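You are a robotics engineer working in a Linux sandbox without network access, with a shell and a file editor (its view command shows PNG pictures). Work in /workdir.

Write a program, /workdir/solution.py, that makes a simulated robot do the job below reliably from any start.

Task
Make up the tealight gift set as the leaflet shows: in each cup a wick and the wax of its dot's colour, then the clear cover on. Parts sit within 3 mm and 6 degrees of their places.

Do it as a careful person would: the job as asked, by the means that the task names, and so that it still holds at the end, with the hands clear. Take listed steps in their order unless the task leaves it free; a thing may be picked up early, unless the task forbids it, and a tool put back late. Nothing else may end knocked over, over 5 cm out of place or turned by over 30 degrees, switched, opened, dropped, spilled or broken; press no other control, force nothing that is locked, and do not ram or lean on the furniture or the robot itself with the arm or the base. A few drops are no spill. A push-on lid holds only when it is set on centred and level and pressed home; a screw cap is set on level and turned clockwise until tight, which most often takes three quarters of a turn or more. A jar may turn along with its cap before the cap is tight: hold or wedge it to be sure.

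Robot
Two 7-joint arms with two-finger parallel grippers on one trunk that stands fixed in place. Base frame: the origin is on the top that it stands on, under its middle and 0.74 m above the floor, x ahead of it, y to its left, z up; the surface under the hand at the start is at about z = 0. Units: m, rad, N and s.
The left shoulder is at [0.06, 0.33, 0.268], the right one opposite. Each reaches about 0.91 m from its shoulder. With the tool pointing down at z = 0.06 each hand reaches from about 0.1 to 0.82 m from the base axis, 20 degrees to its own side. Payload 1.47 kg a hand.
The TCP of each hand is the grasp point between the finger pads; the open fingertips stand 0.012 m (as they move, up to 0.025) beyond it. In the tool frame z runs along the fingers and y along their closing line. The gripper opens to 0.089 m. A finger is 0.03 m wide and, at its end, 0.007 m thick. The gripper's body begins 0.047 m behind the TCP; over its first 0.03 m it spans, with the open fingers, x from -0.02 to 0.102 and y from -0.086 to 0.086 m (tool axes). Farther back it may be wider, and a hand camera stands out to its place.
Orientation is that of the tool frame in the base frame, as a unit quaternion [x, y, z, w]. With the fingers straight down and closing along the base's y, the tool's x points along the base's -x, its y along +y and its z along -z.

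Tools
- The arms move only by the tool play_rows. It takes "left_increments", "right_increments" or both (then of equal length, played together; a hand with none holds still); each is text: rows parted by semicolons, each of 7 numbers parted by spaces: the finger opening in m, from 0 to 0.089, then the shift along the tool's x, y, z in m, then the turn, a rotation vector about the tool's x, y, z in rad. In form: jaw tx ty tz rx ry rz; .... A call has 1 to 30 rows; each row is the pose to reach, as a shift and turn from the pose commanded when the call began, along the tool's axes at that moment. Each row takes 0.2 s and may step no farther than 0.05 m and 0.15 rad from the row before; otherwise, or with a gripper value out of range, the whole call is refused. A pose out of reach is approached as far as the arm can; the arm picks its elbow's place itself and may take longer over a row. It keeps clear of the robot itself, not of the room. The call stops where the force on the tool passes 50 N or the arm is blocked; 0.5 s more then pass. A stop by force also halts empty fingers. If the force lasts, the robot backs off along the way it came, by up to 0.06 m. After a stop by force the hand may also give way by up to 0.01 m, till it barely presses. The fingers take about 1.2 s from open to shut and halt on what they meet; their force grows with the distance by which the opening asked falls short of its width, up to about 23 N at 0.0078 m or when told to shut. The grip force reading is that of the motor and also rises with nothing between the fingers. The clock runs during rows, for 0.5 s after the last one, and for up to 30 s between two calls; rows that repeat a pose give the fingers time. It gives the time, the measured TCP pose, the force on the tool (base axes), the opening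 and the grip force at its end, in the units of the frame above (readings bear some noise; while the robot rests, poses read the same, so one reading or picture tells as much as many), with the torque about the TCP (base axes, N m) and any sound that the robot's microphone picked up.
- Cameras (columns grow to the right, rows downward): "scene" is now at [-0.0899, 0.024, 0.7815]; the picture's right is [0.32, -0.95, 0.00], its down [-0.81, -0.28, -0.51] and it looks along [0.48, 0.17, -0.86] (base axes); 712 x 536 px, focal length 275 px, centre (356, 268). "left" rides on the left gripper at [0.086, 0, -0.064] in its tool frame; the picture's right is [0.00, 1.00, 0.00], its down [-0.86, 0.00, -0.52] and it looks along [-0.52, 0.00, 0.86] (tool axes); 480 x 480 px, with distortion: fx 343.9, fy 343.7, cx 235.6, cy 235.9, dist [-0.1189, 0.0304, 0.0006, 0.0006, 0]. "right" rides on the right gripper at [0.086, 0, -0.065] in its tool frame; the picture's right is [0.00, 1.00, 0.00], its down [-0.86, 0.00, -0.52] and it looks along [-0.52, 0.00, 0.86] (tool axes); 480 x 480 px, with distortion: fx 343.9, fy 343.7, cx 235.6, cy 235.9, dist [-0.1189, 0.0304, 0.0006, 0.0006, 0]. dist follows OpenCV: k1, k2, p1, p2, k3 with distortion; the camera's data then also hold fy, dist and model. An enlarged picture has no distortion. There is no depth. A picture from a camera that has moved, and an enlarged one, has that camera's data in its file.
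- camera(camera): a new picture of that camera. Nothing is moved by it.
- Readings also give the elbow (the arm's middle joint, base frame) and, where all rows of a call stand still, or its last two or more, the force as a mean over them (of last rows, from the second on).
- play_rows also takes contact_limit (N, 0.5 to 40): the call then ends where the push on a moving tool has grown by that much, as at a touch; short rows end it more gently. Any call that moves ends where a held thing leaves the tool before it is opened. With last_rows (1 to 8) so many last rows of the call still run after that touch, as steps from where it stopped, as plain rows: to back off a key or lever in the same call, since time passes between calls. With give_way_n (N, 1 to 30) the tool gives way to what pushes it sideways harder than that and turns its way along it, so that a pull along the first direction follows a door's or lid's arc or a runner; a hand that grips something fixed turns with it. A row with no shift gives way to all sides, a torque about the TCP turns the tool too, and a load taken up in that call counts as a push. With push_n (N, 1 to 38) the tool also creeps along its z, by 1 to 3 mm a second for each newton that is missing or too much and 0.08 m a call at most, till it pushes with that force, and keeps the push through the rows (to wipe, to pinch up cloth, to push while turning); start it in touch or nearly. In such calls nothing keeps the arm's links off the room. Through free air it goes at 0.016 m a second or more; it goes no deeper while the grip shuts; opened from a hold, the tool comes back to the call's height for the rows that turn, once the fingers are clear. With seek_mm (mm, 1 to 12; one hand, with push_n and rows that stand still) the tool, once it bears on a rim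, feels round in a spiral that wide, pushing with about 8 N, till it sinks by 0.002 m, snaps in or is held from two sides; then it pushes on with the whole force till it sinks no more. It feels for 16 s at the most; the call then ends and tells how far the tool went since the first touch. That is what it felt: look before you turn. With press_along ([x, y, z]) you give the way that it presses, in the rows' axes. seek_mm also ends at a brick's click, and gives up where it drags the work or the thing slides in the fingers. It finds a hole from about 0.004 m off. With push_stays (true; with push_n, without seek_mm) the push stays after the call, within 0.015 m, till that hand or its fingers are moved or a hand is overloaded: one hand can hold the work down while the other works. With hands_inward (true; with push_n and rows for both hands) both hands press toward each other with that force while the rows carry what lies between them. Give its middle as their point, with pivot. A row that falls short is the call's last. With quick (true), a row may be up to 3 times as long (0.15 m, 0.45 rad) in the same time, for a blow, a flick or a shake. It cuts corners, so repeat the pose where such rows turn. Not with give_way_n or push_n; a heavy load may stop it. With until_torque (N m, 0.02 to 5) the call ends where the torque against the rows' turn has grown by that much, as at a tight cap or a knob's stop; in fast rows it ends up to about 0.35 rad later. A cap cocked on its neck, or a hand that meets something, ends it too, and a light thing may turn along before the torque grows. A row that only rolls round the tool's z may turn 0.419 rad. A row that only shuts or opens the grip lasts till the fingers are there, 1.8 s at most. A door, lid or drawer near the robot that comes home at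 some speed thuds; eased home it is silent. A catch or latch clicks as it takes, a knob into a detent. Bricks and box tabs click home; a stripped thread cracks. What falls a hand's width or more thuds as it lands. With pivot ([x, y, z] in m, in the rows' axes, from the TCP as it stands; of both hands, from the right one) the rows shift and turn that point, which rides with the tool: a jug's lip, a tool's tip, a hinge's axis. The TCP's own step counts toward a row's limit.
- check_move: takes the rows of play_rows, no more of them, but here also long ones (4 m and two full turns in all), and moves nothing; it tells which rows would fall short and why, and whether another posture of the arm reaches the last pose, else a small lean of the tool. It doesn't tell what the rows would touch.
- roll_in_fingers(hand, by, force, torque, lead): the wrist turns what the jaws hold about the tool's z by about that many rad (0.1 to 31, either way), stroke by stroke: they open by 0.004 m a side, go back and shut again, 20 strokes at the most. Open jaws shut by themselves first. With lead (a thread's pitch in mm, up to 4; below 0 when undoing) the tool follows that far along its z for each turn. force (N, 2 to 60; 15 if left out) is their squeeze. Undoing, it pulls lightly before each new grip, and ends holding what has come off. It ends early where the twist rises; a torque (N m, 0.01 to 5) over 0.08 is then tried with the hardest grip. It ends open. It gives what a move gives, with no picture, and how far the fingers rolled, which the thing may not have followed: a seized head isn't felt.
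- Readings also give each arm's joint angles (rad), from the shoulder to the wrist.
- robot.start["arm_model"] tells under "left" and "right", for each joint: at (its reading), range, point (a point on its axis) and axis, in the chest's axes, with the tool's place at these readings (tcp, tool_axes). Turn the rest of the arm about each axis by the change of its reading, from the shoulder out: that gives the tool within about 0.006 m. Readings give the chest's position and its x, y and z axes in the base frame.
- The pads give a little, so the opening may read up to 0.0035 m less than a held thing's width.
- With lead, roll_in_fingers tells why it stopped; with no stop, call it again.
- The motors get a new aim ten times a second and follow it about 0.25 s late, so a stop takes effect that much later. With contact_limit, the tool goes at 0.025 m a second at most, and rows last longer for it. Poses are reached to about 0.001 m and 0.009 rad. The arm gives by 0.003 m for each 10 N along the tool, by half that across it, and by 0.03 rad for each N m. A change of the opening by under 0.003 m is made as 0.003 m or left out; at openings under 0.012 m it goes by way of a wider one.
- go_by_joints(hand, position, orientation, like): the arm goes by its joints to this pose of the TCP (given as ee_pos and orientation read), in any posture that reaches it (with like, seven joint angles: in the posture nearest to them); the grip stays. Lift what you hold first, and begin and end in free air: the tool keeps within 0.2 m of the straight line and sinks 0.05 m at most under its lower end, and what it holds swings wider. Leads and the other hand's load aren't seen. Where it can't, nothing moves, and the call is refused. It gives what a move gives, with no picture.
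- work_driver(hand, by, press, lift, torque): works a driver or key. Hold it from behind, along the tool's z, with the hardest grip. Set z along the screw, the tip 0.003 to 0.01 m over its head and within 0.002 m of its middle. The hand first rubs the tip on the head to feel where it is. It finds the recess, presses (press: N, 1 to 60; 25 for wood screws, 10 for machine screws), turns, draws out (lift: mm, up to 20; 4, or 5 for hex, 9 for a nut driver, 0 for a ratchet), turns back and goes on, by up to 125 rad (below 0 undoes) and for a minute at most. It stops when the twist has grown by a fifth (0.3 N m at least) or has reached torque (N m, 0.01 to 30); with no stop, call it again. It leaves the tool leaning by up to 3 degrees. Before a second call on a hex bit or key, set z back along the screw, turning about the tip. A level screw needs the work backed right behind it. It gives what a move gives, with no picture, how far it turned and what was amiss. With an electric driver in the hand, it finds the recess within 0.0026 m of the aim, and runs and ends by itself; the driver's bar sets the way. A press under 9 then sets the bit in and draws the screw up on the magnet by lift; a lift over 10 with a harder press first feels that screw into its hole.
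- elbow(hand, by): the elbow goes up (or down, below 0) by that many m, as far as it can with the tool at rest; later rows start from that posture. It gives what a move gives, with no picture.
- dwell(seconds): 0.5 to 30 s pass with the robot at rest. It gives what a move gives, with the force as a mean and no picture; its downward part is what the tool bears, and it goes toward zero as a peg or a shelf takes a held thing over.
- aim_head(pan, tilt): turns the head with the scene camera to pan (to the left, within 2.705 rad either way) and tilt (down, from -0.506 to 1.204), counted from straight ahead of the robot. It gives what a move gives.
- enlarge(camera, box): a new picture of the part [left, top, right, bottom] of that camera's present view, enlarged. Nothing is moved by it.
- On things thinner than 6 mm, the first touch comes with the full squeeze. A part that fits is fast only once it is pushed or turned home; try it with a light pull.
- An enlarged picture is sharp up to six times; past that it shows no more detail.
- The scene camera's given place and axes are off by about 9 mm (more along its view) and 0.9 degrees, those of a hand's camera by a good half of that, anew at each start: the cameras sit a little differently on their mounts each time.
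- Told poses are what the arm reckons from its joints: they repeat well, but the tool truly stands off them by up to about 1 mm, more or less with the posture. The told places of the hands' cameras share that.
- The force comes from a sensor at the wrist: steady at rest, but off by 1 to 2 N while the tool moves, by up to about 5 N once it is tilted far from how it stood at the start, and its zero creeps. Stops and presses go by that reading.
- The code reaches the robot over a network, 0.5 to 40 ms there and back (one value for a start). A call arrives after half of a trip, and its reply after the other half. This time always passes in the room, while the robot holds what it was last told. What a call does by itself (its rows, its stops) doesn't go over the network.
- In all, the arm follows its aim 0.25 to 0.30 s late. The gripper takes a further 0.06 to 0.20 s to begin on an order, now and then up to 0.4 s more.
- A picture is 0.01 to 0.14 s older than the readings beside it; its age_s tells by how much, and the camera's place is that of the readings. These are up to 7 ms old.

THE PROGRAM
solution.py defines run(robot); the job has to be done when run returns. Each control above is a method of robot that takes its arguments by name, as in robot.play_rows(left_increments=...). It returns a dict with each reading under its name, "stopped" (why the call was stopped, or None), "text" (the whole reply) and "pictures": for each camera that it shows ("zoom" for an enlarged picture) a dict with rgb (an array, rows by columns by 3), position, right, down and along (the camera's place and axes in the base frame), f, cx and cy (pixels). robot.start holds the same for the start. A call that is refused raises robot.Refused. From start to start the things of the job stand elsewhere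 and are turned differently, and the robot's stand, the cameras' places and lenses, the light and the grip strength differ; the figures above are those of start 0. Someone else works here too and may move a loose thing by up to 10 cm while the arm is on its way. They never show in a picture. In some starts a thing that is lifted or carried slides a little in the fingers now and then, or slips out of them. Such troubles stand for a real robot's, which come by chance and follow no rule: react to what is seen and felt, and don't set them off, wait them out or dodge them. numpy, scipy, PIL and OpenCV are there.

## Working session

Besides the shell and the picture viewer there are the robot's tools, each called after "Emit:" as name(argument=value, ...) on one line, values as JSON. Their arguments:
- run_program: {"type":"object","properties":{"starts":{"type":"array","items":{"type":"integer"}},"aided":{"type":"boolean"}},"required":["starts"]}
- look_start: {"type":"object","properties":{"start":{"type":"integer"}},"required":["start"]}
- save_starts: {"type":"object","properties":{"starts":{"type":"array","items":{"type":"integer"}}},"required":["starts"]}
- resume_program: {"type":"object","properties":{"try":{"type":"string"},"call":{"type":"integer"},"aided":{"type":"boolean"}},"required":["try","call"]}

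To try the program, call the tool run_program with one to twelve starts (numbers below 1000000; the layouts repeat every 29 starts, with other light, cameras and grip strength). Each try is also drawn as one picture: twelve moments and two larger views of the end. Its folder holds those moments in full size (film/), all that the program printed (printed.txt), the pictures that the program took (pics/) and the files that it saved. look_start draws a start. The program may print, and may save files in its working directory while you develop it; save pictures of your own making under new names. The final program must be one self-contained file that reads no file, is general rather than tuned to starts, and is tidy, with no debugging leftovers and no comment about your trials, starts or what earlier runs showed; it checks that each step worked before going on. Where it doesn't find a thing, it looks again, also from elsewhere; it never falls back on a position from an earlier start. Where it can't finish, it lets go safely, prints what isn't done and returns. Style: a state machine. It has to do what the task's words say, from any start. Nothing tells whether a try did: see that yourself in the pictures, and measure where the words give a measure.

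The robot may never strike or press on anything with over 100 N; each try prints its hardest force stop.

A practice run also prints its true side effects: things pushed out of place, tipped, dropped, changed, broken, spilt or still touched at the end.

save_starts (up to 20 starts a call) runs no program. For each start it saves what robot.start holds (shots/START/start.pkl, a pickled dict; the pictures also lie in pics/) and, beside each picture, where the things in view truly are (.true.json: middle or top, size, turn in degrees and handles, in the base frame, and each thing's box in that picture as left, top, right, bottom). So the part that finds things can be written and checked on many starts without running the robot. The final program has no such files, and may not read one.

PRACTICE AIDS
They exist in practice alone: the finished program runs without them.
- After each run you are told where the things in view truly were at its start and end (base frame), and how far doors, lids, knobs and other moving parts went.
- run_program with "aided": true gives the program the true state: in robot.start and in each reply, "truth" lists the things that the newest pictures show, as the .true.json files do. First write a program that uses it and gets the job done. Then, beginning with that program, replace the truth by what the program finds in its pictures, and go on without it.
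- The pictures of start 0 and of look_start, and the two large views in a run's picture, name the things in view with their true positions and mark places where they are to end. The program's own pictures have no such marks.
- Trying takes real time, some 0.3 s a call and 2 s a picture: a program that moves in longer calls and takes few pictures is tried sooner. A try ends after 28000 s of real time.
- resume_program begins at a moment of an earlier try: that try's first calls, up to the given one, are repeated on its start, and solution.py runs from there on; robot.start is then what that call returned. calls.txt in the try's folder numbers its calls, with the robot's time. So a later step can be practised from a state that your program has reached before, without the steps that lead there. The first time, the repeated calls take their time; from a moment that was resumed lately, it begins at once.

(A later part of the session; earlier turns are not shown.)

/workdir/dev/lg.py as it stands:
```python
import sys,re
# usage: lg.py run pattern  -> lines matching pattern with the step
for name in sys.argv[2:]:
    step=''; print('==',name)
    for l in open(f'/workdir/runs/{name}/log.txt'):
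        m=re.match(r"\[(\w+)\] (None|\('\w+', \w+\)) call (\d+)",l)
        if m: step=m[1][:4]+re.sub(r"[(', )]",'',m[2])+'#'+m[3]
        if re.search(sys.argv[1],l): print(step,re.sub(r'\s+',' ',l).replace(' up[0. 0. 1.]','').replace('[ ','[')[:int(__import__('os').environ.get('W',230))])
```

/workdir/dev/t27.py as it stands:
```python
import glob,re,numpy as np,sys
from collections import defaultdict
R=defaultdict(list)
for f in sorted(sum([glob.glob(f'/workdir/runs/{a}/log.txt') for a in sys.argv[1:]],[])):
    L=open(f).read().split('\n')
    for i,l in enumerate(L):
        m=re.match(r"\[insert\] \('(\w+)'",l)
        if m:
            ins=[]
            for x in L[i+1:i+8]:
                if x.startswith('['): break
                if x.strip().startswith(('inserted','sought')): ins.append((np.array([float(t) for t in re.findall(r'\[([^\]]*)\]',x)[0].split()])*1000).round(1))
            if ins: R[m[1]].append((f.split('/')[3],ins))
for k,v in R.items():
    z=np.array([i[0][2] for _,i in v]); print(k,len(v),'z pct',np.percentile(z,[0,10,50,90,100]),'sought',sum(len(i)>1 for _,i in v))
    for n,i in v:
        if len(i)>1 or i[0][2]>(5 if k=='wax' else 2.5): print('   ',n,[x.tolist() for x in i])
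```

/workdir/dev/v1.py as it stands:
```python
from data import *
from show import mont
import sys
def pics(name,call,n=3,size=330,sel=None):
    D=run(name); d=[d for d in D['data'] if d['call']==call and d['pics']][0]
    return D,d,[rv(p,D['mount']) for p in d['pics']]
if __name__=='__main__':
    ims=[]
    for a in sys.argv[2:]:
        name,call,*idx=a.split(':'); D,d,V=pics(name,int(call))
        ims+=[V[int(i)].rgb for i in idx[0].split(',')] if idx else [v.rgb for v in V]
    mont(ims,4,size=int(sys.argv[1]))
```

Emit:
run_program(starts=[273,274,275,276,277,278,279,280,281,282,283,284], aided=true)

```text
start 273: the program ran to its end; ended at 1061 s after 682 calls; force stops 0; side effects: none; picture: runs/025_start273/film.png
truly, at the start (base frame, m): tealight holder middle [0.344, 0.185, 0.012], turned 131.0 degrees; deep metal cup middle [0.241, 0.371, 0.019], turned 73.0 degrees; pressed wax blank middle [0.335, -0.047, 0.021], turned 96.0 degrees; deep metal cup middle [0.309, 0.466, 0.019], turned -19.0 degrees; pressed wax blank middle [0.25, -0.125, 0.021], turned 90.0 degrees; deep metal cup middle [0.336, 0.38, 0.019], turned -33.0 degrees; pressed wax blank middle [0.307, 0.043, 0.018], turned -75.0 degrees; deep metal cup middle [0.428, 0.442, 0.019], turned 46.0 degrees; pressed wax blank middle [0.217, 0.001, 0.021], turned 19.0 degrees; clear cover middle [0.401, -0.085, 0.032], turned -90.0 degrees; wax board middle [0.325, -0.085, 0.005], turned -90.0 degrees; folded teal t-shirt middle [0.379, -0.379, 0.029], turned -89.0 degrees; gift set leaflet middle [0.61, 0.177, 0.133], turned -89.0 degrees; folded teal t-shirt middle [0.396, -0.374, 0.009], turned -91.0 degrees; cup board middle [0.325, 0.445, 0.005],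 turned -90.0 degrees
truly, at the end (base frame, m): tealight holder middle [0.344, 0.185, 0.012], turned 131.0 degrees; deep metal cup middle [0.358, 0.163, 0.026], turned 28.0 degrees; waxed wick middle [0.391, 0.124, 0.038], turned 26.0 degrees; pressed wax blank middle [0.391, 0.124, 0.031], turned -144.0 degrees; deep metal cup middle [0.29, 0.238, 0.026], turned -48.0 degrees; pressed wax blank middle [0.358, 0.163, 0.031], turned 121.0 degrees; deep metal cup middle [0.324, 0.201, 0.026], turned -144.0 degrees; waxed wick middle [0.291, 0.238, 0.038], turned -113.0 degrees; pressed wax blank middle [0.323, 0.201, 0.031], turned -60.0 degrees; deep metal cup middle [0.391, 0.124, 0.026], turned -14.0 degrees; pressed wax blank middle [0.29, 0.238, 0.031], turned -43.0 degrees; clear cover middle [0.341, 0.181, 0.039], turned 132.0 degrees; cup board middle [0.325, 0.445, 0.005], turned -90.0 degrees; gift set leaflet middle [0.61, 0.177, 0.133], turned -89.0 degrees
the cup at the purple dot: the part has been moved
The gift set is made up.
calls 682 real 2080

start 274: the program ran to its end; ended at 1626 s after 945 calls; force stops 0; side effects: none; picture: runs/025_start274/film.png
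truly, at the start (base frame, m): tealight holder middle [0.212, 0.187, 0.012], turned 18.0 degrees; deep metal cup middle [0.376, 0.345, 0.019], turned -166.0 degrees; pressed wax blank middle [0.171, 0.048, 0.018], turned -137.0 degrees; deep metal cup middle [0.253, 0.329, 0.016], turned 172.0 degrees; pressed wax blank middle [0.275, -0.107, 0.021], turned -12.0 degrees; deep metal cup middle [0.17, 0.346, 0.019], turned 169.0 degrees; waxed wick middle [0.394, 0.536, 0.019], turned 97.0 degrees; pressed wax blank middle [0.248, 0.048, 0.019], turned -24.0 degrees; deep metal cup middle [0.307, 0.476, 0.019], turned -106.0 degrees; waxed wick middle [0.391, 0.419, 0.019], turned -65.0 degrees; pressed wax blank middle [0.235, -0.035, 0.021], turned 15.0 degrees; clear cover middle [0.35, -0.077, 0.032], turned -88.0 degrees; gift set leaflet middle [0.532, 0.15, 0.133], turned -94.0 degrees; folded teal t-shirt middle [0.329, -0.379, 0.029], turned -89.0 degrees; folded teal t-shirt middle [0.346, -0.374, 0.009], turned -91.0 degrees; cup board middle [0.264, 0.448, 0.005], turned -87.0 degrees
truly, at the end (base frame, m): tealight holder middle [0.212, 0.187, 0.012], turned 18.0 degrees; deep metal cup middle [0.235, 0.199, 0.026], turned 135.0 degrees; waxed wick middle [0.257, 0.575, 0.019], turned -165.0 degrees; pressed wax blank middle [0.171, 0.048, 0.018], turned -137.0 degrees; deep metal cup middle [0.283, 0.215, 0.026], turned 89.0 degrees; waxed wick middle [0.166, 0.581, 0.004], turned 5.0 degrees; pressed wax blank middle [0.275, -0.107, 0.021], turned -12.0 degrees; deep metal cup middle [0.187, 0.184, 0.026], turned 168.0 degrees; waxed wick middle [0.394, 0.536, 0.019], turned 76.0 degrees; pressed wax blank middle [0.248, 0.048, 0.019], turned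 -24.0 degrees; deep metal cup middle [0.138, 0.167, 0.026], turned 48.0 degrees; waxed wick middle [0.377, 0.35, 0.012], turned 22.0 degrees; pressed wax blank middle [0.235, -0.035, 0.021], turned 15.0 degrees; clear cover middle [0.35, -0.077, 0.032], turned -88.0 degrees; gift set leaflet middle [0.532, 0.15, 0.133], turned -94.0 degrees; wax board middle [0.274, -0.079, 0.005], turned -88.0 degrees
the cup at the pink dot: the move was cut short
the wick at the pink dot: the move was cut short
the wick at the pink dot: the move was cut short
the wick at the pink dot: the fingers met something
the wick at the pink dot: the part has been moved
the wick at the pink dot: there is no room to take the part
the wick at the pink dot: the part is not where it was
CAP
calls 945 real 3022

start 275: the program ran to its end; ended at 1003 s after 643 calls; force stops 0; side effects: none; picture: runs/025_start275/film.png
truly, at the start (base frame, m): tealight holder middle [0.286, 0.203, 0.012], turned 164.0 degrees; deep metal cup middle [0.219, 0.366, 0.019], turned -60.0 degrees; waxed wick middle [0.25, 0.52, 0.028], turned 90.0 degrees; pressed wax blank middle [0.224, -0.025, 0.021], turned -126.0 degrees; deep metal cup middle [0.236, 0.457, 0.019], turned 19.0 degrees; waxed wick middle [0.37, 0.531, 0.028], turned 110.0 degrees; pressed wax blank middle [0.294, -0.037, 0.021], turned -65.0 degrees; deep metal cup middle [0.285, 0.372, 0.019], turned 177.0 degrees; pressed wax blank middle [0.242, -0.138, 0.021], turned 167.0 degrees; deep metal cup middle [0.406, 0.325, 0.015], turned -81.0 degrees; waxed wick middle [0.33, 0.553, 0.028], turned 94.0 degrees; pressed wax blank middle [0.305, 0.064, 0.012], turned 158.0 degrees; clear cover middle [0.407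, -0.054, 0.032], turned -89.0 degrees; teal t-shirt middle [0.323, 0.734, 0.05], its own corners (two of the hem, then the upper outer ends) [[0.422, 0.691, 0.006], [0.39, 0.71, 0.005], [0.42, 0.774, 0.035], [0.42, 0.759, 0.008]], the middle of its top edge [0.264, 0.756, 0.082], 12% lying open; washing basket middle [0.32, 0.74, 0.043], turned -90.0 degrees; wax board middle [0.325, -0.085, 0.005], turned -90.0 degrees
truly, at the end (base frame, m): tealight holder middle [0.286, 0.203, 0.012], turned 164.0 degrees; deep metal cup middle [0.309, 0.191, 0.026], turned -91.0 degrees; waxed wick middle [0.211, 0.219, 0.038], turned 30.0 degrees; pressed wax blank middle [0.358, 0.178, 0.031], turned -96.0 degrees; deep metal cup middle [0.26, 0.205, 0.026], turned -41.0 degrees; pressed wax blank middle [0.309, 0.191, 0.031], turned -50.0 degrees; deep metal cup middle [0.211, 0.219, 0.026], turned 133.0 degrees; waxed wick middle [0.358, 0.178, 0.038], turned -54.0 degrees; pressed wax blank middle [0.26, 0.205, 0.031], turned 137.0 degrees; deep metal cup middle [0.358, 0.178, 0.026], turned -154.0 degrees; waxed wick middle [0.309, 0.191, 0.038], turned 33.0 degrees; pressed wax blank middle [0.212, 0.219, 0.031], turned -125.0 degrees; clear cover middle [0.285, 0.198, 0.039], turned 164.0 degrees; cup board middle [0.325, 0.445, 0.005], turned -90.0 degrees; gift set leaflet middle [0.563, 0.199, 0.133], turned -92.0 degrees
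The gift set is made up.
calls 643 real 2058

start 276: the program ran to its end; ended at 863 s after 578 calls; force stops 0; side effects: none; picture: runs/025_start276/film.png
truly, at the start (base frame, m): tealight holder middle [0.338, 0.289, 0.012], turned 164.0 degrees; deep metal cup middle [0.387, 0.4, 0.01], turned 19.0 degrees; waxed wick middle [0.376, 0.662, 0.028], turned 103.0 degrees; pressed wax blank middle [0.34, -0.029, 0.021], turned 19.0 degrees; deep metal cup middle [0.223, 0.569, 0.019], turned 159.0 degrees; waxed wick middle [0.338, 0.65, 0.028], turned -8.0 degrees; pressed wax blank middle [0.278, -0.015, 0.021], turned 63.0 degrees; deep metal cup middle [0.423, 0.501, 0.019], turned 5.0 degrees; waxed wick middle [0.222, 0.662, 0.028], turned -179.0 degrees; pressed wax blank middle [0.238, 0.09, 0.021], turned -36.0 degrees; deep metal cup middle [0.363, 0.563, 0.019], turned 91.0 degrees; waxed wick middle [0.421, 0.637, 0.028], turned 38.0 degrees; pressed wax blank middle [0.345, 0.158, 0.016], turned 8.0 degrees; clear cover middle [0.412, 0.02, 0.032], turned -90.0 degrees; wax board middle [0.336, 0.021, 0.005], turned -90.0 degrees; teal t-shirt middle [0.323, 0.834, 0.05], its own corners (two of the hem, then the upper outer ends) [[0.423, 0.791, 0.006], [0.39, 0.809, 0.005], [0.42, 0.874, 0.035], [0.42, 0.859, 0.008]], the middle of its top edge [0.265, 0.856, 0.082], 12% lying open
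truly, at the end (base frame, m): tealight holder middle [0.338, 0.289, 0.012], turned 164.0 degrees; deep metal cup middle [0.41, 0.264, 0.026], turned 4.0 degrees; waxed wick middle [0.41, 0.263, 0.038], turned 57.0 degrees; pressed wax blank middle [0.41, 0.264, 0.031], turned 48.0 degrees; deep metal cup middle [0.362, 0.277, 0.026], turned 114.0 degrees; waxed wick middle [0.264, 0.305, 0.038], turned 41.0 degrees; pressed wax blank middle [0.361, 0.277, 0.031], turned 93.0 degrees; deep metal cup middle [0.312, 0.291, 0.026], turned -70.0 degrees; pressed wax blank middle [0.312, 0.292, 0.031], turned -6.0 degrees; deep metal cup middle [0.263, 0.305, 0.026], turned 47.0 degrees; waxed wick middle [0.312, 0.291, 0.038], turned 18.0 degrees; pressed wax blank middle [0.264, 0.305, 0.031], turned 115.0 degrees; clear cover middle [0.337, 0.284, 0.039], turned 164.0 degrees; gift set leaflet middle [0.608, 0.354, 0.133], turned -88.0 degrees; cup board middle [0.323, 0.56, 0.005], turned -89.0 degrees; wax board middle [0.336, 0.021, 0.005], turned -90.0 degrees
The gift set is made up.
calls 578 real 1859

start 277: the program ran to its end; ended at 1038 s after 646 calls; force stops 0; side effects: none; picture: runs/025_start277/film.png
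truly, at the start (base frame, m): tealight holder middle [0.329, 0.188, 0.012], turned 23.0 degrees; deep metal cup middle [0.232, 0.356, 0.019], turned -113.0 degrees; waxed wick middle [0.541, 0.526, 0.019], turned -159.0 degrees; pressed wax blank middle [0.304, -0.01, 0.021], turned 114.0 degrees; deep metal cup middle [0.267, 0.475, 0.019], turned -170.0 degrees; pressed wax blank middle [0.245, -0.107, 0.021], turned 24.0 degrees; deep metal cup middle [0.369, 0.311, 0.01], turned 159.0 degrees; pressed wax blank middle [0.32, -0.125, 0.021], turned 90.0 degrees; deep metal cup middle [0.299, 0.387, 0.019], turned -22.0 degrees; pressed wax blank middle [0.242, 0.019, 0.021], turned -165.0 degrees; clear cover middle [0.404, -0.04, 0.032], turned -87.0 degrees; gift set leaflet middle [0.585, 0.172, 0.133], turned -93.0 degrees; wax board middle [0.325, -0.085, 0.005], turned -90.0 degrees; folded teal t-shirt middle [0.379, -0.379, 0.029], turned -89.0 degrees; folded teal t-shirt middle [0.396, -0.374, 0.009], turned -91.0 degrees; cup board middle [0.325, 0.445, 0.005], turned -90.0 degrees
truly, at the end (base frame, m): tealight holder middle [0.329, 0.188, 0.012], turned 23.0 degrees; deep metal cup middle [0.351, 0.203, 0.026], turned -113.0 degrees; pressed wax blank middle [0.257, 0.163, 0.031], turned -81.0 degrees; deep metal cup middle [0.304, 0.182, 0.026], turned 175.0 degrees; waxed wick middle [0.257, 0.163, 0.038], turned -155.0 degrees; pressed wax blank middle [0.304, 0.183, 0.031], turned 69.0 degrees; deep metal cup middle [0.398, 0.223, 0.026], turned 114.0 degrees; pressed wax blank middle [0.351, 0.202, 0.031], turned 90.0 degrees; deep metal cup middle [0.257, 0.163, 0.026], turned -67.0 degrees; waxed wick middle [0.398, 0.222, 0.038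], turned 23.0 degrees; pressed wax blank middle [0.398, 0.222, 0.031], turned 60.0 degrees; clear cover middle [0.328, 0.194, 0.039], turned 23.0 degrees; cup board middle [0.325, 0.445, 0.005], turned -90.0 degrees; gift set leaflet middle [0.585, 0.172, 0.133], turned -93.0 degrees
The gift set is made up.
calls 646 real 1991

start 278: the program ran to its end; ended at 1384 s after 878 calls; force stops 0; side effects: none; picture: runs/025_start278/film.png
truly, at the start (base frame, m): tealight holder middle [0.276, 0.21, 0.012], turned -37.0 degrees; deep metal cup middle [0.434, 0.434, 0.019], turned 5.0 degrees; pressed wax blank middle [0.321, -0.007, 0.021], turned 174.0 degrees; deep metal cup middle [0.257, 0.445, 0.019], turned -122.0 degrees; waxed wick middle [0.436, 0.332, 0.019], turned 115.0 degrees; pressed wax blank middle [0.249, -0.114, 0.021], turned 87.0 degrees; deep metal cup middle [0.356, 0.389, 0.019], turned 63.0 degrees; waxed wick middle [0.254, 0.524, 0.028], turned 42.0 degrees; pressed wax blank middle [0.245, 0.045, 0.021], turned -142.0 degrees; deep metal cup middle [0.373, 0.454, 0.019], turned 90.0 degrees; waxed wick middle [0.406, 0.547, 0.028], turned 136.0 degrees; pressed wax blank middle [0.262, -0.046, 0.021], turned 90.0 degrees; clear cover middle [0.425, -0.122, 0.032], turned -15.0 degrees; wax board middle [0.326, -0.078, 0.005], turned -93.0 degrees; folded teal t-shirt middle [0.379, -0.379, 0.029], turned -89.0 degrees; folded teal t-shirt middle [0.396, -0.374, 0.009], turned -91.0 degrees
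truly, at the end (base frame, m): tealight holder middle [0.276, 0.21, 0.012], turned -37.0 degrees; deep metal cup middle [0.341, 0.169, 0.026], turned 4.0 degrees; waxed wick middle [0.341, 0.169, 0.038], turned 155.0 degrees; pressed wax blank middle [0.22, 0.26, 0.031], turned -147.0 degrees; deep metal cup middle [0.259, 0.23, 0.026], turned 163.0 degrees; waxed wick middle [0.3, 0.198, 0.038], turned 93.0 degrees; pressed wax blank middle [0.26, 0.23, 0.031], turned 78.0 degrees; deep metal cup middle [0.219, 0.26, 0.026], turned 3.0 degrees; waxed wick middle [0.22, 0.261, 0.038], turned 11.0 degrees; pressed wax blank middle [0.3, 0.199, 0.031], turned -111.0 degrees; deep metal cup middle [0.3, 0.199, 0.026], turned 45.0 degrees; waxed wick middle [0.259, 0.23, 0.038], turned 136.0 degrees; pressed wax blank middle [0.341, 0.169, 0.031], turned 129.0 degrees; clear cover middle [0.28, 0.214, 0.039], turned -37.0 degrees; cup board middle [0.333, 0.451, 0.005], turned -90.0 degrees; gift set leaflet middle [0.577, 0.158, 0.133], turned -91.0 degrees
the wax at the pink dot: the part has been moved
the wax at the cream dot: the move was cut short
the cover: the move was cut short
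The gift set is made up.
calls 878 real 2465

start 279: the program ran to its end; ended at 1130 s after 712 calls; force stops 0; side effects: none; picture: runs/025_start279/film.png
truly, at the start (base frame, m): tealight holder middle [0.31, 0.187, 0.012], turned -44.0 degrees; deep metal cup middle [0.221, 0.385, 0.019], turned 157.0 degrees; waxed wick middle [0.346, 0.551, 0.028], turned 20.0 degrees; pressed wax blank middle [0.311, -0.009, 0.021], turned -78.0 degrees; deep metal cup middle [0.265, 0.467, 0.019], turned -150.0 degrees; waxed wick middle [0.465, 0.5, 0.004], turned 64.0 degrees; pressed wax blank middle [0.231, 0.023, 0.021], turned -24.0 degrees; deep metal cup middle [0.348, 0.378, 0.019], turned -136.0 degrees; pressed wax blank middle [0.32, -0.097, 0.021], turned 157.0 degrees; deep metal cup middle [0.345, 0.464, 0.019], turned -102.0 degrees; waxed wick middle [0.423, 0.563, 0.019], turned -43.0 degrees; pressed wax blank middle [0.246, -0.036, 0.021], turned 94.0 degrees; clear cover middle [0.399, -0.066, 0.032], turned -86.0 degrees; wax board middle [0.324, -0.071, 0.005], turned -86.0 degrees; gift set leaflet middle [0.571, 0.209, 0.133], turned -94.0 degrees; folded teal t-shirt middle [0.379, -0.379, 0.029], turned -89.0 degrees
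truly, at the end (base frame, m): tealight holder middle [0.31, 0.187, 0.012], turned -44.0 degrees; deep metal cup middle [0.369, 0.137, 0.026], turned -98.0 degrees; waxed wick middle [0.26, 0.243, 0.038], turned 38.0 degrees; pressed wax blank middle [0.26, 0.244, 0.031], turned -123.0 degrees; deep metal cup middle [0.296, 0.208, 0.026], turned 150.0 degrees; waxed wick middle [0.332, 0.172, 0.038], turned -69.0 degrees; pressed wax blank middle [0.296, 0.208, 0.031], turned 6.0 degrees; deep metal cup middle [0.259, 0.244, 0.026], turned 179.0 degrees; waxed wick middle [0.369, 0.137, 0.038], turned -179.0 degrees; pressed wax blank middle [0.333, 0.173, 0.031], turned -173.0 degrees; deep metal cup middle [0.332, 0.173, 0.026], turned -66.0 degrees; pressed wax blank middle [0.369, 0.137, 0.031], turned 124.0 degrees; clear cover middle [0.314, 0.19, 0.039], turned -44.0 degrees; cup board middle [0.325, 0.445, 0.005], turned -90.0 degrees; gift set leaflet middle [0.571, 0.209, 0.133], turned -94.0 degrees
the cup at the pink dot: the fingers missed the part
The gift set is made up.
calls 712 real 2196

start 280: the program ran to its end; ended at 912 s after 589 calls; force stops 0; side effects: none; picture: runs/025_start280/film.png
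truly, at the start (base frame, m): tealight holder middle [0.302, 0.269, 0.012], turned 165.0 degrees; deep metal cup middle [0.259, 0.409, 0.019], turned 145.0 degrees; pressed wax blank middle [0.319, 0.046, 0.021], turned -91.0 degrees; deep metal cup middle [0.309, 0.476, 0.019], turned -1.0 degrees; pressed wax blank middle [0.297, -0.057, 0.021], turned -71.0 degrees; deep metal cup middle [0.411, 0.389, 0.017], turned -34.0 degrees; waxed wick middle [0.346, 0.603, 0.028], turned -47.0 degrees; pressed wax blank middle [0.346, 0.118, 0.012], turned 27.0 degrees; deep metal cup middle [0.394, 0.5, 0.019], turned -11.0 degrees; waxed wick middle [0.316, 0.563, 0.028], turned -175.0 degrees; pressed wax blank middle [0.259, 0.106, 0.017], turned -18.0 degrees; clear cover middle [0.397, -0.029, 0.032], turned -90.0 degrees; wax board middle [0.321, -0.029, 0.005], turned -90.0 degrees; gift set leaflet middle [0.586, 0.307, 0.133], turned -94.0 degrees; folded teal t-shirt middle [0.379, -0.329, 0.029], turned -89.0 degrees; folded teal t-shirt middle [0.396, -0.324, 0.009], turned -91.0 degrees
truly, at the end (base frame, m): tealight holder middle [0.302, 0.269, 0.012], turned 165.0 degrees; deep metal cup middle [0.325, 0.257, 0.026], turned 101.0 degrees; waxed wick middle [0.325, 0.257, 0.038], turned -55.0 degrees; pressed wax blank middle [0.375, 0.244, 0.031], turned -61.0 degrees; deep metal cup middle [0.276, 0.271, 0.026], turned -91.0 degrees; waxed wick middle [0.374, 0.244, 0.038], turned -52.0 degrees; pressed wax blank middle [0.325, 0.258, 0.031], turned -10.0 degrees; deep metal cup middle [0.374, 0.244, 0.026], turned 32.0 degrees; waxed wick middle [0.228, 0.285, 0.038], turned -18.0 degrees; pressed wax blank middle [0.276, 0.271, 0.031], turned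 102.0 degrees; deep metal cup middle [0.227, 0.284, 0.026], turned -71.0 degrees; pressed wax blank middle [0.228, 0.284, 0.031], turned 70.0 degrees; clear cover middle [0.301, 0.264, 0.039], turned 165.0 degrees; gift set leaflet middle [0.586, 0.307, 0.133], turned -94.0 degrees; cup board middle [0.318, 0.497, 0.005], turned -85.0 degrees
The gift set is made up.
calls 589 real 1904

start 281: the program ran to its end; ended at 1132 s after 720 calls; force stops 0; side effects: none; picture: runs/025_start281/film.png
truly, at the start (base frame, m): tealight holder middle [0.288, 0.164, 0.012], turned -170.0 degrees; deep metal cup middle [0.366, 0.303, 0.01], turned 121.0 degrees; pressed wax blank middle [0.292, 0.023, 0.021], turned 168.0 degrees; deep metal cup middle [0.267, 0.413, 0.019], turned 109.0 degrees; pressed wax blank middle [0.256, -0.121, 0.021], turned 89.0 degrees; deep metal cup middle [0.359, 0.377, 0.019], turned 92.0 degrees; pressed wax blank middle [0.326, -0.121, 0.021], turned 89.0 degrees; deep metal cup middle [0.331, 0.5, 0.019], turned 25.0 degrees; pressed wax blank middle [0.309, -0.05, 0.021], turned 54.0 degrees; clear cover middle [0.407, -0.082, 0.032], turned -91.0 degrees; gift set leaflet middle [0.577, 0.212, 0.133], turned -91.0 degrees; folded teal t-shirt middle [0.379, -0.379, 0.029], turned -89.0 degrees; wax board middle [0.331, -0.081, 0.005], turned -91.0 degrees; folded teal t-shirt middle [0.396, -0.374, 0.009], turned -91.0 degrees; cup board middle [0.317, 0.448, 0.005], turned -88.0 degrees
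truly, at the end (base frame, m): tealight holder middle [0.288, 0.164, 0.012], turned -170.0 degrees; deep metal cup middle [0.364, 0.173, 0.026], turned 76.0 degrees; pressed wax blank middle [0.364, 0.173, 0.031], turned -177.0 degrees; deep metal cup middle [0.214, 0.146, 0.026], turned 34.0 degrees; waxed wick middle [0.314, 0.163, 0.038], turned 69.0 degrees; pressed wax blank middle [0.314, 0.164, 0.031], turned 104.0 degrees; deep metal cup middle [0.314, 0.164, 0.026], turned 62.0 degrees; waxed wick middle [0.215, 0.145, 0.038], turned 59.0 degrees; pressed wax blank middle [0.264, 0.155, 0.031], turned 90.0 degrees; deep metal cup middle [0.264, 0.155, 0.026], turned 10.0 degrees; waxed wick middle [0.364, 0.173, 0.038], turned 129.0 degrees; pressed wax blank middle [0.215, 0.146, 0.031], turned 173.0 degrees; clear cover middle [0.289, 0.159, 0.039], turned -170.0 degrees; cup board middle [0.317, 0.448, 0.005], turned -88.0 degrees; gift set leaflet middle [0.577, 0.212, 0.133], turned -91.0 degrees
the wick at the pink dot: the fingers missed the part
The gift set is made up.
calls 720 real 2345

start 282: the program ran to its end; ended at 951 s after 619 calls; force stops 0; side effects: none; picture: runs/025_start282/film.png
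truly, at the start (base frame, m): tealight holder middle [0.252, 0.283, 0.012], turned 2.0 degrees; deep metal cup middle [0.362, 0.503, 0.019], turned 147.0 degrees; waxed wick middle [0.13, 0.606, 0.004], turned 93.0 degrees; pressed wax blank middle [0.204, 0.083, 0.021], turned -31.0 degrees; deep metal cup middle [0.171, 0.483, 0.019], turned 22.0 degrees; waxed wick middle [0.254, 0.603, 0.028], turned -65.0 degrees; pressed wax blank middle [0.27, -0.054, 0.021], turned 123.0 degrees; deep metal cup middle [0.227, 0.399, 0.019], turned -106.0 degrees; waxed wick middle [0.335, 0.609, 0.028], turned -107.0 degrees; pressed wax blank middle [0.21, -0.008, 0.021], turned 81.0 degrees; deep metal cup middle [0.288, 0.497, 0.019], turned 174.0 degrees; waxed wick middle [0.301, 0.611, 0.028], turned 63.0 degrees; pressed wax blank middle [0.327, 0.119, 0.012], turned -34.0 degrees; clear cover middle [0.351, -0.035, 0.032], turned -90.0 degrees; teal t-shirt middle [0.273, 0.784, 0.05], its own corners (two of the hem, then the upper outer ends) [[0.373, 0.741, 0.006], [0.34, 0.759, 0.005], [0.37, 0.824, 0.035], [0.37, 0.809, 0.008]], the middle of its top edge [0.215, 0.806, 0.082], 12% lying open; washing basket middle [0.27, 0.79, 0.043], turned -90.0 degrees
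truly, at the end (base frame, m): tealight holder middle [0.252, 0.283, 0.012], turned 2.0 degrees; deep metal cup middle [0.226, 0.288, 0.026], turned -18.0 degrees; waxed wick middle [0.329, 0.292, 0.038], turned 108.0 degrees; pressed wax blank middle [0.175, 0.285, 0.031], turned -76.0 degrees; deep metal cup middle [0.277, 0.29, 0.026], turned -24.0 degrees; pressed wax blank middle [0.227, 0.288, 0.031], turned -57.0 degrees; deep metal cup middle [0.328, 0.292, 0.026], turned -120.0 degrees; pressed wax blank middle [0.278, 0.29, 0.031], turned 48.0 degrees; deep metal cup middle [0.175, 0.286, 0.026], turned 9.0 degrees; waxed wick middle [0.175, 0.285, 0.038], turned 135.0 degrees; pressed wax blank middle [0.329, 0.292, 0.031], turned 11.0 degrees; clear cover middle [0.252, 0.288, 0.039], turned 2.0 degrees; gift set leaflet middle [0.545, 0.165, 0.133], turned -95.0 degrees; cup board middle [0.272, 0.503, 0.005], turned -89.0 degrees
The gift set is made up.
calls 619 real 1833

start 283: the program ran to its end; ended at 1223 s after 766 calls; force stops 0; side effects: none; picture: runs/025_start283/film.png
truly, at the start (base frame, m): tealight holder middle [0.208, 0.141, 0.012], turned 179.0 degrees; deep metal cup middle [0.243, 0.28, 0.017], turned 166.0 degrees; pressed wax blank middle [0.347, 0.02, 0.012], turned 66.0 degrees; deep metal cup middle [0.167, 0.403, 0.019], turned -13.0 degrees; pressed wax blank middle [0.172, -0.003, 0.017], turned 49.0 degrees; deep metal cup middle [0.335, 0.272, 0.015], turned -101.0 degrees; pressed wax blank middle [0.268, -0.098, 0.021], turned -30.0 degrees; deep metal cup middle [0.374, 0.386, 0.019], turned 37.0 degrees; waxed wick middle [0.394, 0.31, 0.019], turned -128.0 degrees; pressed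 wax blank middle [0.278, 0.004, 0.012], turned -173.0 degrees; clear cover middle [0.351, -0.135, 0.032], turned -90.0 degrees; gift set leaflet middle [0.546, 0.134, 0.133], turned -93.0 degrees; folded teal t-shirt middle [0.329, -0.429, 0.029], turned -89.0 degrees; folded teal t-shirt middle [0.346, -0.424, 0.009], turned -91.0 degrees; cup board middle [0.275, 0.395, 0.005], turned -90.0 degrees; wax board middle [0.275, -0.135, 0.005], turned -90.0 degrees
truly, at the end (base frame, m): tealight holder middle [0.208, 0.141, 0.012], turned 179.0 degrees; deep metal cup middle [0.285, 0.135, 0.026], turned 71.0 degrees; waxed wick middle [0.234, 0.135, 0.038], turned 4.0 degrees; pressed wax blank middle [0.285, 0.135, 0.031], turned 22.0 degrees; deep metal cup middle [0.183, 0.137, 0.026], turned -28.0 degrees; pressed wax blank middle [0.233, 0.135, 0.031], turned -18.0 degrees; deep metal cup middle [0.234, 0.135, 0.026], turned 179.0 degrees; waxed wick middle [0.132, 0.136, 0.038], turned -5.0 degrees; pressed wax blank middle [0.183, 0.136, 0.031], turned 75.0 degrees; deep metal cup middle [0.132, 0.137, 0.026], turned -143.0 degrees; waxed wick middle [0.284, 0.136, 0.038], turned -131.0 degrees; pressed wax blank middle [0.132, 0.137, 0.031], turned -172.0 degrees; clear cover middle [0.208, 0.136, 0.039], turned 179.0 degrees; cup board middle [0.275, 0.395, 0.005], turned -90.0 degrees; gift set leaflet middle [0.546, 0.134, 0.133], turned -93.0 degrees
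the cup at the cream dot: the part has been moved
the wax at the cream dot: the move was cut short
The gift set is made up.
calls 766 real 2233

start 284: the program ran to its end; ended at 1014 s after 649 calls; force stops 0; side effects: none; picture: runs/025_start284/film.png
truly, at the start (base frame, m): tealight holder middle [0.265, 0.143, 0.012], turned -86.0 degrees; deep metal cup middle [0.288, 0.338, 0.019], turned -166.0 degrees; pressed wax blank middle [0.333, -0.086, 0.021], turned -32.0 degrees; deep metal cup middle [0.35, 0.403, 0.019], turned -75.0 degrees; pressed wax blank middle [0.251, -0.14, 0.021], turned 59.0 degrees; deep metal cup middle [0.429, 0.392, 0.019], turned 17.0 degrees; pressed wax blank middle [0.32, -0.175, 0.021], turned 90.0 degrees; deep metal cup middle [0.377, 0.298, 0.019], turned 3.0 degrees; pressed wax blank middle [0.27, -0.022, 0.021], turned -132.0 degrees; clear cover middle [0.401, -0.135, 0.032], turned -90.0 degrees; gift set leaflet middle [0.594, 0.127, 0.133], turned -84.0 degrees; wax board middle [0.325, -0.135, 0.005], turned -90.0 degrees; folded teal t-shirt middle [0.379, -0.429, 0.029], turned -89.0 degrees; folded teal t-shirt middle [0.396, -0.424, 0.009], turned -91.0 degrees; cup board middle [0.326, 0.4, 0.005], turned -83.0 degrees
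truly, at the end (base frame, m): tealight holder middle [0.265, 0.143, 0.012], turned -86.0 degrees; deep metal cup middle [0.269, 0.169, 0.026], turned 104.0 degrees; waxed wick middle [0.276, 0.067, 0.038], turned 96.0 degrees; pressed wax blank middle [0.265, 0.219, 0.031], turned -108.0 degrees; deep metal cup middle [0.265, 0.219, 0.026], turned -147.0 degrees; pressed wax blank middle [0.269, 0.169, 0.031], turned 104.0 degrees; deep metal cup middle [0.276, 0.067, 0.026], turned -43.0 degrees; waxed wick middle [0.266, 0.219, 0.038], turned 129.0 degrees; pressed wax blank middle [0.273, 0.118, 0.031], turned 75.0 degrees; deep metal cup middle [0.272, 0.118, 0.026], turned 33.0 degrees; pressed wax blank middle [0.276, 0.067, 0.031], turned -117.0 degrees; clear cover middle [0.27, 0.143, 0.039], turned -86.0 degrees; cup board middle [0.326, 0.4, 0.005], turned -83.0 degrees; gift set leaflet middle [0.594, 0.127, 0.133], turned -84.0 degrees
the cup at the pink dot: the fingers missed the part
The gift set is made up.
calls 649 real 1958
```

```bash
cd /workdir/dev; W=215 python3 lg.py "SETBACK|stop:|located|shift|pick|sunk|set down|held|loose|touched" 025_start274 | grep -v "^....cup" | cut -c1-215; python3 t27.py '025*'
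```

```text
== 025_start274
takeNone#66  loose 13 missing [] ['<pink [171.5 47.9 18.2] up[-0.03 0.4 0.92] t23 s0.99 err[0.5 -0.1 0.2] t24>', '<purple [248.6 47.3 18.9] up[-0.01 0.46 0.89] t27 s0.99 err[0.6 -0.7 -0.1] t29>', '<cup [252.5 329.2 
locawick0#331  located <wick [394. 536.1 19. ] t0 s0.80 err[0. 0.1 0. ] t0> 
graswick0#339  pick [0.3956 0.5303 0.0493] [-0.0765 0.2855 -0.9553] 0.124 <wick [3.3 0. 30.7] up[-0.3 0. -0.96] t163 s0.80> 
graswick0#339  shift [-0.0002 0.0005 0. ] 0.586 
graswick0#339  #349 play_rows stop: stopped in row 2 (left hand): the held thing left the tool; the commanded pose is now the measured one [] p [0.3952, 0.5305, 0.0694] F [0.5, -0.3, -0.7] w 0.0 
graswick0#339  !! SETBACK the move was cut short w 0.0 
takewick0#417  loose 9 missing [] ['<wick [164.7 571.7 16.5] up[0.02 0.85 0.53] t58 s0.77 err[0.7 -1.3 1.5] t64>', '<wick [256.1 575.9 18.5] up[-0.21 0.7 0.69] t47 s0.77 err[0.1 -0.1 0.5] t48>', '<pink [171.3 48.3 1
locawick0#433  located <wick [391.6 419.6 19. ] t0 s0.83 err[0.6 0.6 0. ] t0> 
graswick0#442  pick [0.3864 0.4226 0.0493] [0.2559 -0.1478 -0.9553] 0.161 <wick [3.3 -0. 30.7] up[-0.3 0. -0.96] t163 s0.83> 
graswick0#442  shift [0.0001 -0.0003 0. ] 0.615 
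carrwick0#453  #454 play_rows stop: stopped in row 11 (left hand): the held thing left the tool; the commanded pose is now the measured one [] p [0.3672, 0.3273, 0.1882] F [-0.2, -0.1, -0.4] w 0.0 
carrwick0#453  !! SETBACK the move was cut short w 0.0 
takewick0#519  loose 9 missing [] ['<wick [164.7 571.7 16.5] up[0.02 0.85 0.53] t58 s0.77 err[0.7 -1.3 1.5] t64>', '<wick [256.1 575.9 18.5] up[-0.21 0.7 0.69] t47 s0.77 err[0.1 -0.1 0.5] t48>', '<wick [358.3 -200.4
locawick0#519  located <wick [163.7 569. 14.7] up[-0.02 0.91 0.41] t66 s0.70 err[-0.3 -4. -0.3] t64> 
graswick0#529  pick [0.1474 0.589 0.0286] [0.563 -0.6765 -0.4747] 2.132 <wick [0.2 0. 29.3] up[-0.56 0. -0.83] t146 s0.70> 
graswick0#529  shift [0.0006 0.0033 0. ] 0.584 
graswick0#529  !! SETBACK the fingers met something w 0.0149 
takewick0#611  loose 9 missing [] ['<wick [256.1 575.9 18.5] up[-0.21 0.7 0.69] t47 s0.77 err[0.1 -0.1 0.5] t48>', '<wick [358.3 -200.4 14.8] up[-0.99 -0.02 0.1 ] t84 s0.59>', '<wick [377.5 350.7 14.6] up[0.26 -0.94
locawick0#622  located <wick [368.7 -197.3 7.8] up[-0.98 -0.02 -0.18] t101 s0.59> 
graswick0#631  pick [0.3826 -0.2031 0.0379] [0.1842 0.0036 -0.9829] 0.413 <wick [-6. 19. 27.] up[0. 1. 0.] t90 s0.59> 
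graswick0#631  shift [0.0008 0.0019 0. ] 0.401 
graswick0#631  !! SETBACK the part has been moved w 0.0139 
takewick0#705  loose 9 missing [] ['<wick [256.1 575.9 18.5] up[-0.21 0.7 0.69] t47 s0.77 err[-0.9 0.9 -0.5] t39>', '<wick [377.5 350.7 14.6] up[0.26 -0.94 -0.23] t103 s0.73 err[0.5 0.7 2.6] t76>', '<wick [165.4 581
locawick0#713  located <wick [381.6 -239.8 4.7] up[-0.98 0.02 -0.18] t101 s0.56> 
graswick0#722  !! SETBACK there is no room to take the part w 0.0888 
takewick0#788  loose 9 missing [] ['<wick [256.1 575.9 18.5] up[-0.21 0.7 0.69] t47 s0.77 err[-0.9 0.9 -0.5] t39>', '<wick [377.5 350.7 14.6] up[0.26 -0.94 -0.23] t103 s0.73 err[0.5 0.7 2.6] t76>', '<wick [165.4 581
locawick0#788  located <wick [413. -214.1 23.2] up[-0.03 0.92 0.38] t67 s0.51> 
locawick0#788  !! SETBACK the part is not where it was w 0.0888 
searwick0#917  loose 9 missing [] ['<wick [256.1 575.9 18.5] up[-0.21 0.7 0.69] t47 s0.77 err[-0.9 0.9 -0.5] t39>', '<wick [377.5 350.7 14.6] up[0.26 -0.94 -0.23] t103 s0.73 err[0.5 0.7 2.6] t76>', '<wick [165.4 581
cup 48 z pct [0.   0.3  0.6  1.09 2.  ] sought 0
wick 44 z pct [-1.8  -1.37 -0.4   0.1   0.8 ] sought 0
wax 44 z pct [-0.8  -0.7  -0.2   0.65  2.5 ] sought 0
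cover 11 z pct [-0.4  0.   0.4  0.7  0.7] sought 0
```

```bash
cd /workdir/dev && W=200 python3 lg.py "close look" 025_start274 | cut -c1-190; cat ../src/f_wicks.py; python3 v1.py 400 025_start274:622 025_start274:713 025_start274:529 025_start274:519:1,3 025_start274:417:0
```

```text
== 025_start274
takeNone#66  close look <wick [393.8 536.5 19. ] t0 s0.60 err[-0.2 0.5 0. ] t0> <wick [394.1 535.8 19. ] t0 s0.85 err[0.1 -0.2 0. ] t0> 
takeNone#66  close look <wick [168.9 567.4 26.8] up[0.07 0.77 0.63] t51 s0.50 err[4.9 -5.6 11.8] t64> <wick [163.9 572.4 15.9] up[-0.01 0.87 0.49] t61 s0.74 err[-0.1 -0.6 0.9] t64> 
takeNone#66  close look <wick [391.4 419.7 19. ] t0 s0.50 err[0.4 0.7 0. ] t0> <wick [391.7 419.3 19. ] t0 s0.80 err[0.7 0.3 0. ] t0> 
takewick0#417  close look <wick [256.9 -239.4 8.9] up[-0.99 0.07 0.08] t86 s0.53> <wick [221.4 -258.2 11.6] up[-0.95 0.24 0.22] t77 s0.42> 
takewick0#417  close look <wick [337.9 -197.7 29.4] up[-0.44 -0.01 0.9 ] t26 s0.60> <wick [358.3 -200.4 14.8] up[-0.99 -0.02 0.1 ] t84 s0.59> 
takewick0#611  close look <wick [167.7 579.4 10.8] up[0.07 1. -0.02] t91 s0.64 err[1.7 -1.6 6.8] t99> <wick [165.4 581.7 4.4] up[0.03 0.99 -0.16] t99 s0.80 err[-0.6 0.7 0.4] t99> 
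takewick0#705  close look <wick [448.4 -241.4 5. ] up[-0.99 0.01 -0.13] t97 s0.51> <wick [410.5 -220.4 5.2] up[-0.06 0.98 -0.21] t102 s0.66> 
takewick0#861  close look <wick [176. -238.2 11.1] up[-0.96 -0.15 -0.25] t104 s0.61> <wick [198.2 -230.3 29.2] up[0.14 0.48 0.87] t30 s0.46> 
takewick0#861  close look <wick [194. -235.8 15.9] up[0.94 -0.18 -0.3 ] t108 s0.54> <wick [178.3 -257.8 13.5] up[-0.97 -0.17 -0.18] t100 s0.39> 
takewick0#861  close look <wick [235.9 -202.8 4.8] up[-0.99 0.01 -0.14] t98 s0.51> <wick [255.4 -197.7 20.4] up[-0.35 0.24 0.91] t25 s0.46> 
takewick0#861  close look <wick [274.7 -195.3 29.4] up[-0.39 0.2 0.9 ] t26 s0.52> <wick [253.8 -201.1 5. ] up[0.98 0.04 -0.2 ] t102 s0.46> 
takewick0#861  close look <wick [305.7 -200.6 5. ] up[-0.98 0.03 -0.2 ] t102 s0.62> <wick [323.8 -198.8 5.2] up[-0.97 -0.08 -0.21] t102 s0.54> 
takewick0#861  close look <wick [320. -200.1 4.8] up[-0.98 -0.09 -0.19] t101 s0.59> <wick [340.8 -198.2 4.6] up[0.98 0.13 -0.18] t100 s0.48> 
takewick0#861  close look <wick [295.5 -194.5 28.2] up[-0.61 0.25 0.75] t42 s0.48> <wick [323.6 -198.3 4.7] up[0.98 0.11 -0.15] t98 s0.48> 
searwick0#917  close look <wick [301.5 198. 14.8] up[0.92 0.38 -0.09] t95 s0.63> <wick [293.6 194.3 28. ] t0 s0.45> 
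searwick0#917  close look <wick [274.8 186. 22.1] up[-0.92 -0.38 0.06] t86 s0.62> <wick [289.2 154.2 5.6] up[0.31 -0.95 -0.1 ] t96 s0.60> 


# ---------------------------------------------------------------- finding wicks

def pale_detail(view, width):
    """What is paler than its surroundings and narrower than `width`, about 1 for a wick."""
    return cv2.morphologyEx(view.paleness, cv2.MORPH_TOPHAT, round_kernel(width * view.table_scale)) * view.open


def wick_guesses(views, area, count, taken):
    """Standing, leaning or lying poses along which the views agree on a pale line; taken(points) rules places out."""
    step = 0.002
    cells = table_cells(area, step)
    free = ~taken(np.dstack([cells, np.full(cells.shape[:2], 0.015)]))
    lines = [cv2.GaussianBlur(np.tanh(np.maximum(pale_detail(view, 0.007) - 0.3, 0) * 2), (0, 0), 0.0007 * view.table_scale)
             for view in views]
    blots = [np.tanh(np.maximum(pale_detail(view, 0.02) - 0.7, 0)) for view in views]
    levels = np.arange(0.003, 0.045, 0.004)
    layers = [np.pad(np.sqrt(mosaic(views, lines, cells, z, free) + 0.01), 20) for z in levels]
    axes = np.concatenate([[np.eye(3)] * 2, tilted([0.7, 0.9, 1.15, 1.4], 32), tilted([1.73] * 2, 32)])
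    heights = foot_height("wick", axes)
    heights[[1, *range(-32, 0)]] += BOARD_TOP
    best, which = np.zeros(free.shape), np.zeros(free.shape, int)
    for n, (axis, height) in enumerate(zip(axes[:, :, 2], heights)):
        score = 0
        for x, y, z in np.outer([0.008, 0.014, 0.02, 0.026, 0.032], axis) + UP * height:
            layer = layers[np.abs(levels - z).argmin()]
            score = score + layer[20 + round(x / step):, 20 + round(y / step):][:len(best), :best.shape[1]] / 5
        if n < 2:
            score += 0.3 * mosaic(views, blots, cells, height + 0.001, free)
        which[score > best] = n
        best = np.maximum(best, score)
    guesses = []
    for _ in range(count):
        i, j = np.unravel_index((best * free).argmax(), best.shape)
        guesses.append(Part("wick", np.r_[cells[i, j], heights[which[i, j]]], axes[which[i, j]]))
        best[np.linalg.norm(cells - cells[i, j], axis=2) < 0.014] = 0
    return guesses


def wick_contrast(view, feet, axes, gap):
    """How wick-like poses look in a view, summed over the stem and the disc, and the weight of what is seen."""
    along = np.array([0.006, 0.011, 0.016, 0.021, 0.026, 0.031, 0.036, 0.042, 0.047, -0.009])
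    points = feet[:, None] + along[:, None] * axes[:, None, :, 2]
    pixels, across = normals(view, points, axes[:, None, :, 2])
    scale = view.scale(feet[0])
    across *= (STEM_RADIUS + max(gap, 0.0012)) * scale
    change = sample(view.tones, pixels) - sample(view.tones, np.array([pixels + across, pixels - across]))
    pale, shaded = (change @ PALENESS).min(0), (change @ [-3, -3, -3]).min(0)
    ridge = np.tanh(np.maximum(np.maximum(pale, shaded), -0.2) / 0.9)
    spread = np.linalg.norm(pixels[:, 6] - pixels[:, 0], axis=1) / scale / 0.03
    seen = view.shows(pixels) * np.clip(2 * spread - 0.3, 0.05, 1)[:, None]
    stem = (ridge * seen)[:, :7].sum(1) - (np.maximum(ridge, 0) * seen)[:, 7:].sum(1)

    rim, tangents = (v @ axes.transpose(0, 2, 1) for v in circle(UP * DISC_HEIGHT / 2, SIZES["wick"][0], 12))
    pixels, across = normals(view, feet[:, None] + rim, tangents)
    across *= gap * scale
    change = np.linalg.norm((sample(view.tones, pixels + across) - sample(view.tones, pixels - across)) * EDGE_GAIN, axis=2)
    shown = view.shows(pixels) * 0.4
    return stem + (np.tanh(change / 0.3) * shown).sum(1), seen[:, :7].sum(1) + shown.sum(1)


def fit_wick(views, guess):
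    """The pose of a wick near a guess; a sure find scores over 0.6."""
    views = facing_views(views, guess.middle[:2])
    if not views:
        return guess

    def score(feet, axes, gap):
        contrast, seen = np.sum([wick_contrast(view, feet, axes, gap) for view in views], 0)
        return contrast / (np.maximum(seen, 18) + 1) - 40 * afloat("wick", feet, axes)

    rounds = [(0.0018, 0.003, 0.15), (0.0016, 0.002, 0.1), (0.0012, 0.001, 0.05), (0.0008, 0.0006, 0.03), (0.0007, 0.0004, 0.02)]
    slanted = tilted([0.5, 0.7, 0.9, 1.1, 1.3, 1.5, 1.73], 32)
    starts = [resting("wick", guess.foot[:2], 0.009, 0.0015, np.eye(3)[None], 0),
              (guess.foot + np.outer(np.arange(-6, 6) * 0.002, guess.up), np.tile(guess.axes, (12, 1, 1))),
              *(resting("wick", (guess.foot + share * (guess.top - guess.foot))[:2], 0.003, 0.003, slanted, share)
                for share in (0, 0.6))]
    return max((climb("wick", score, feet, axes, rounds, 0.5) for feet, axes in starts), key=lambda part: part.score)
```

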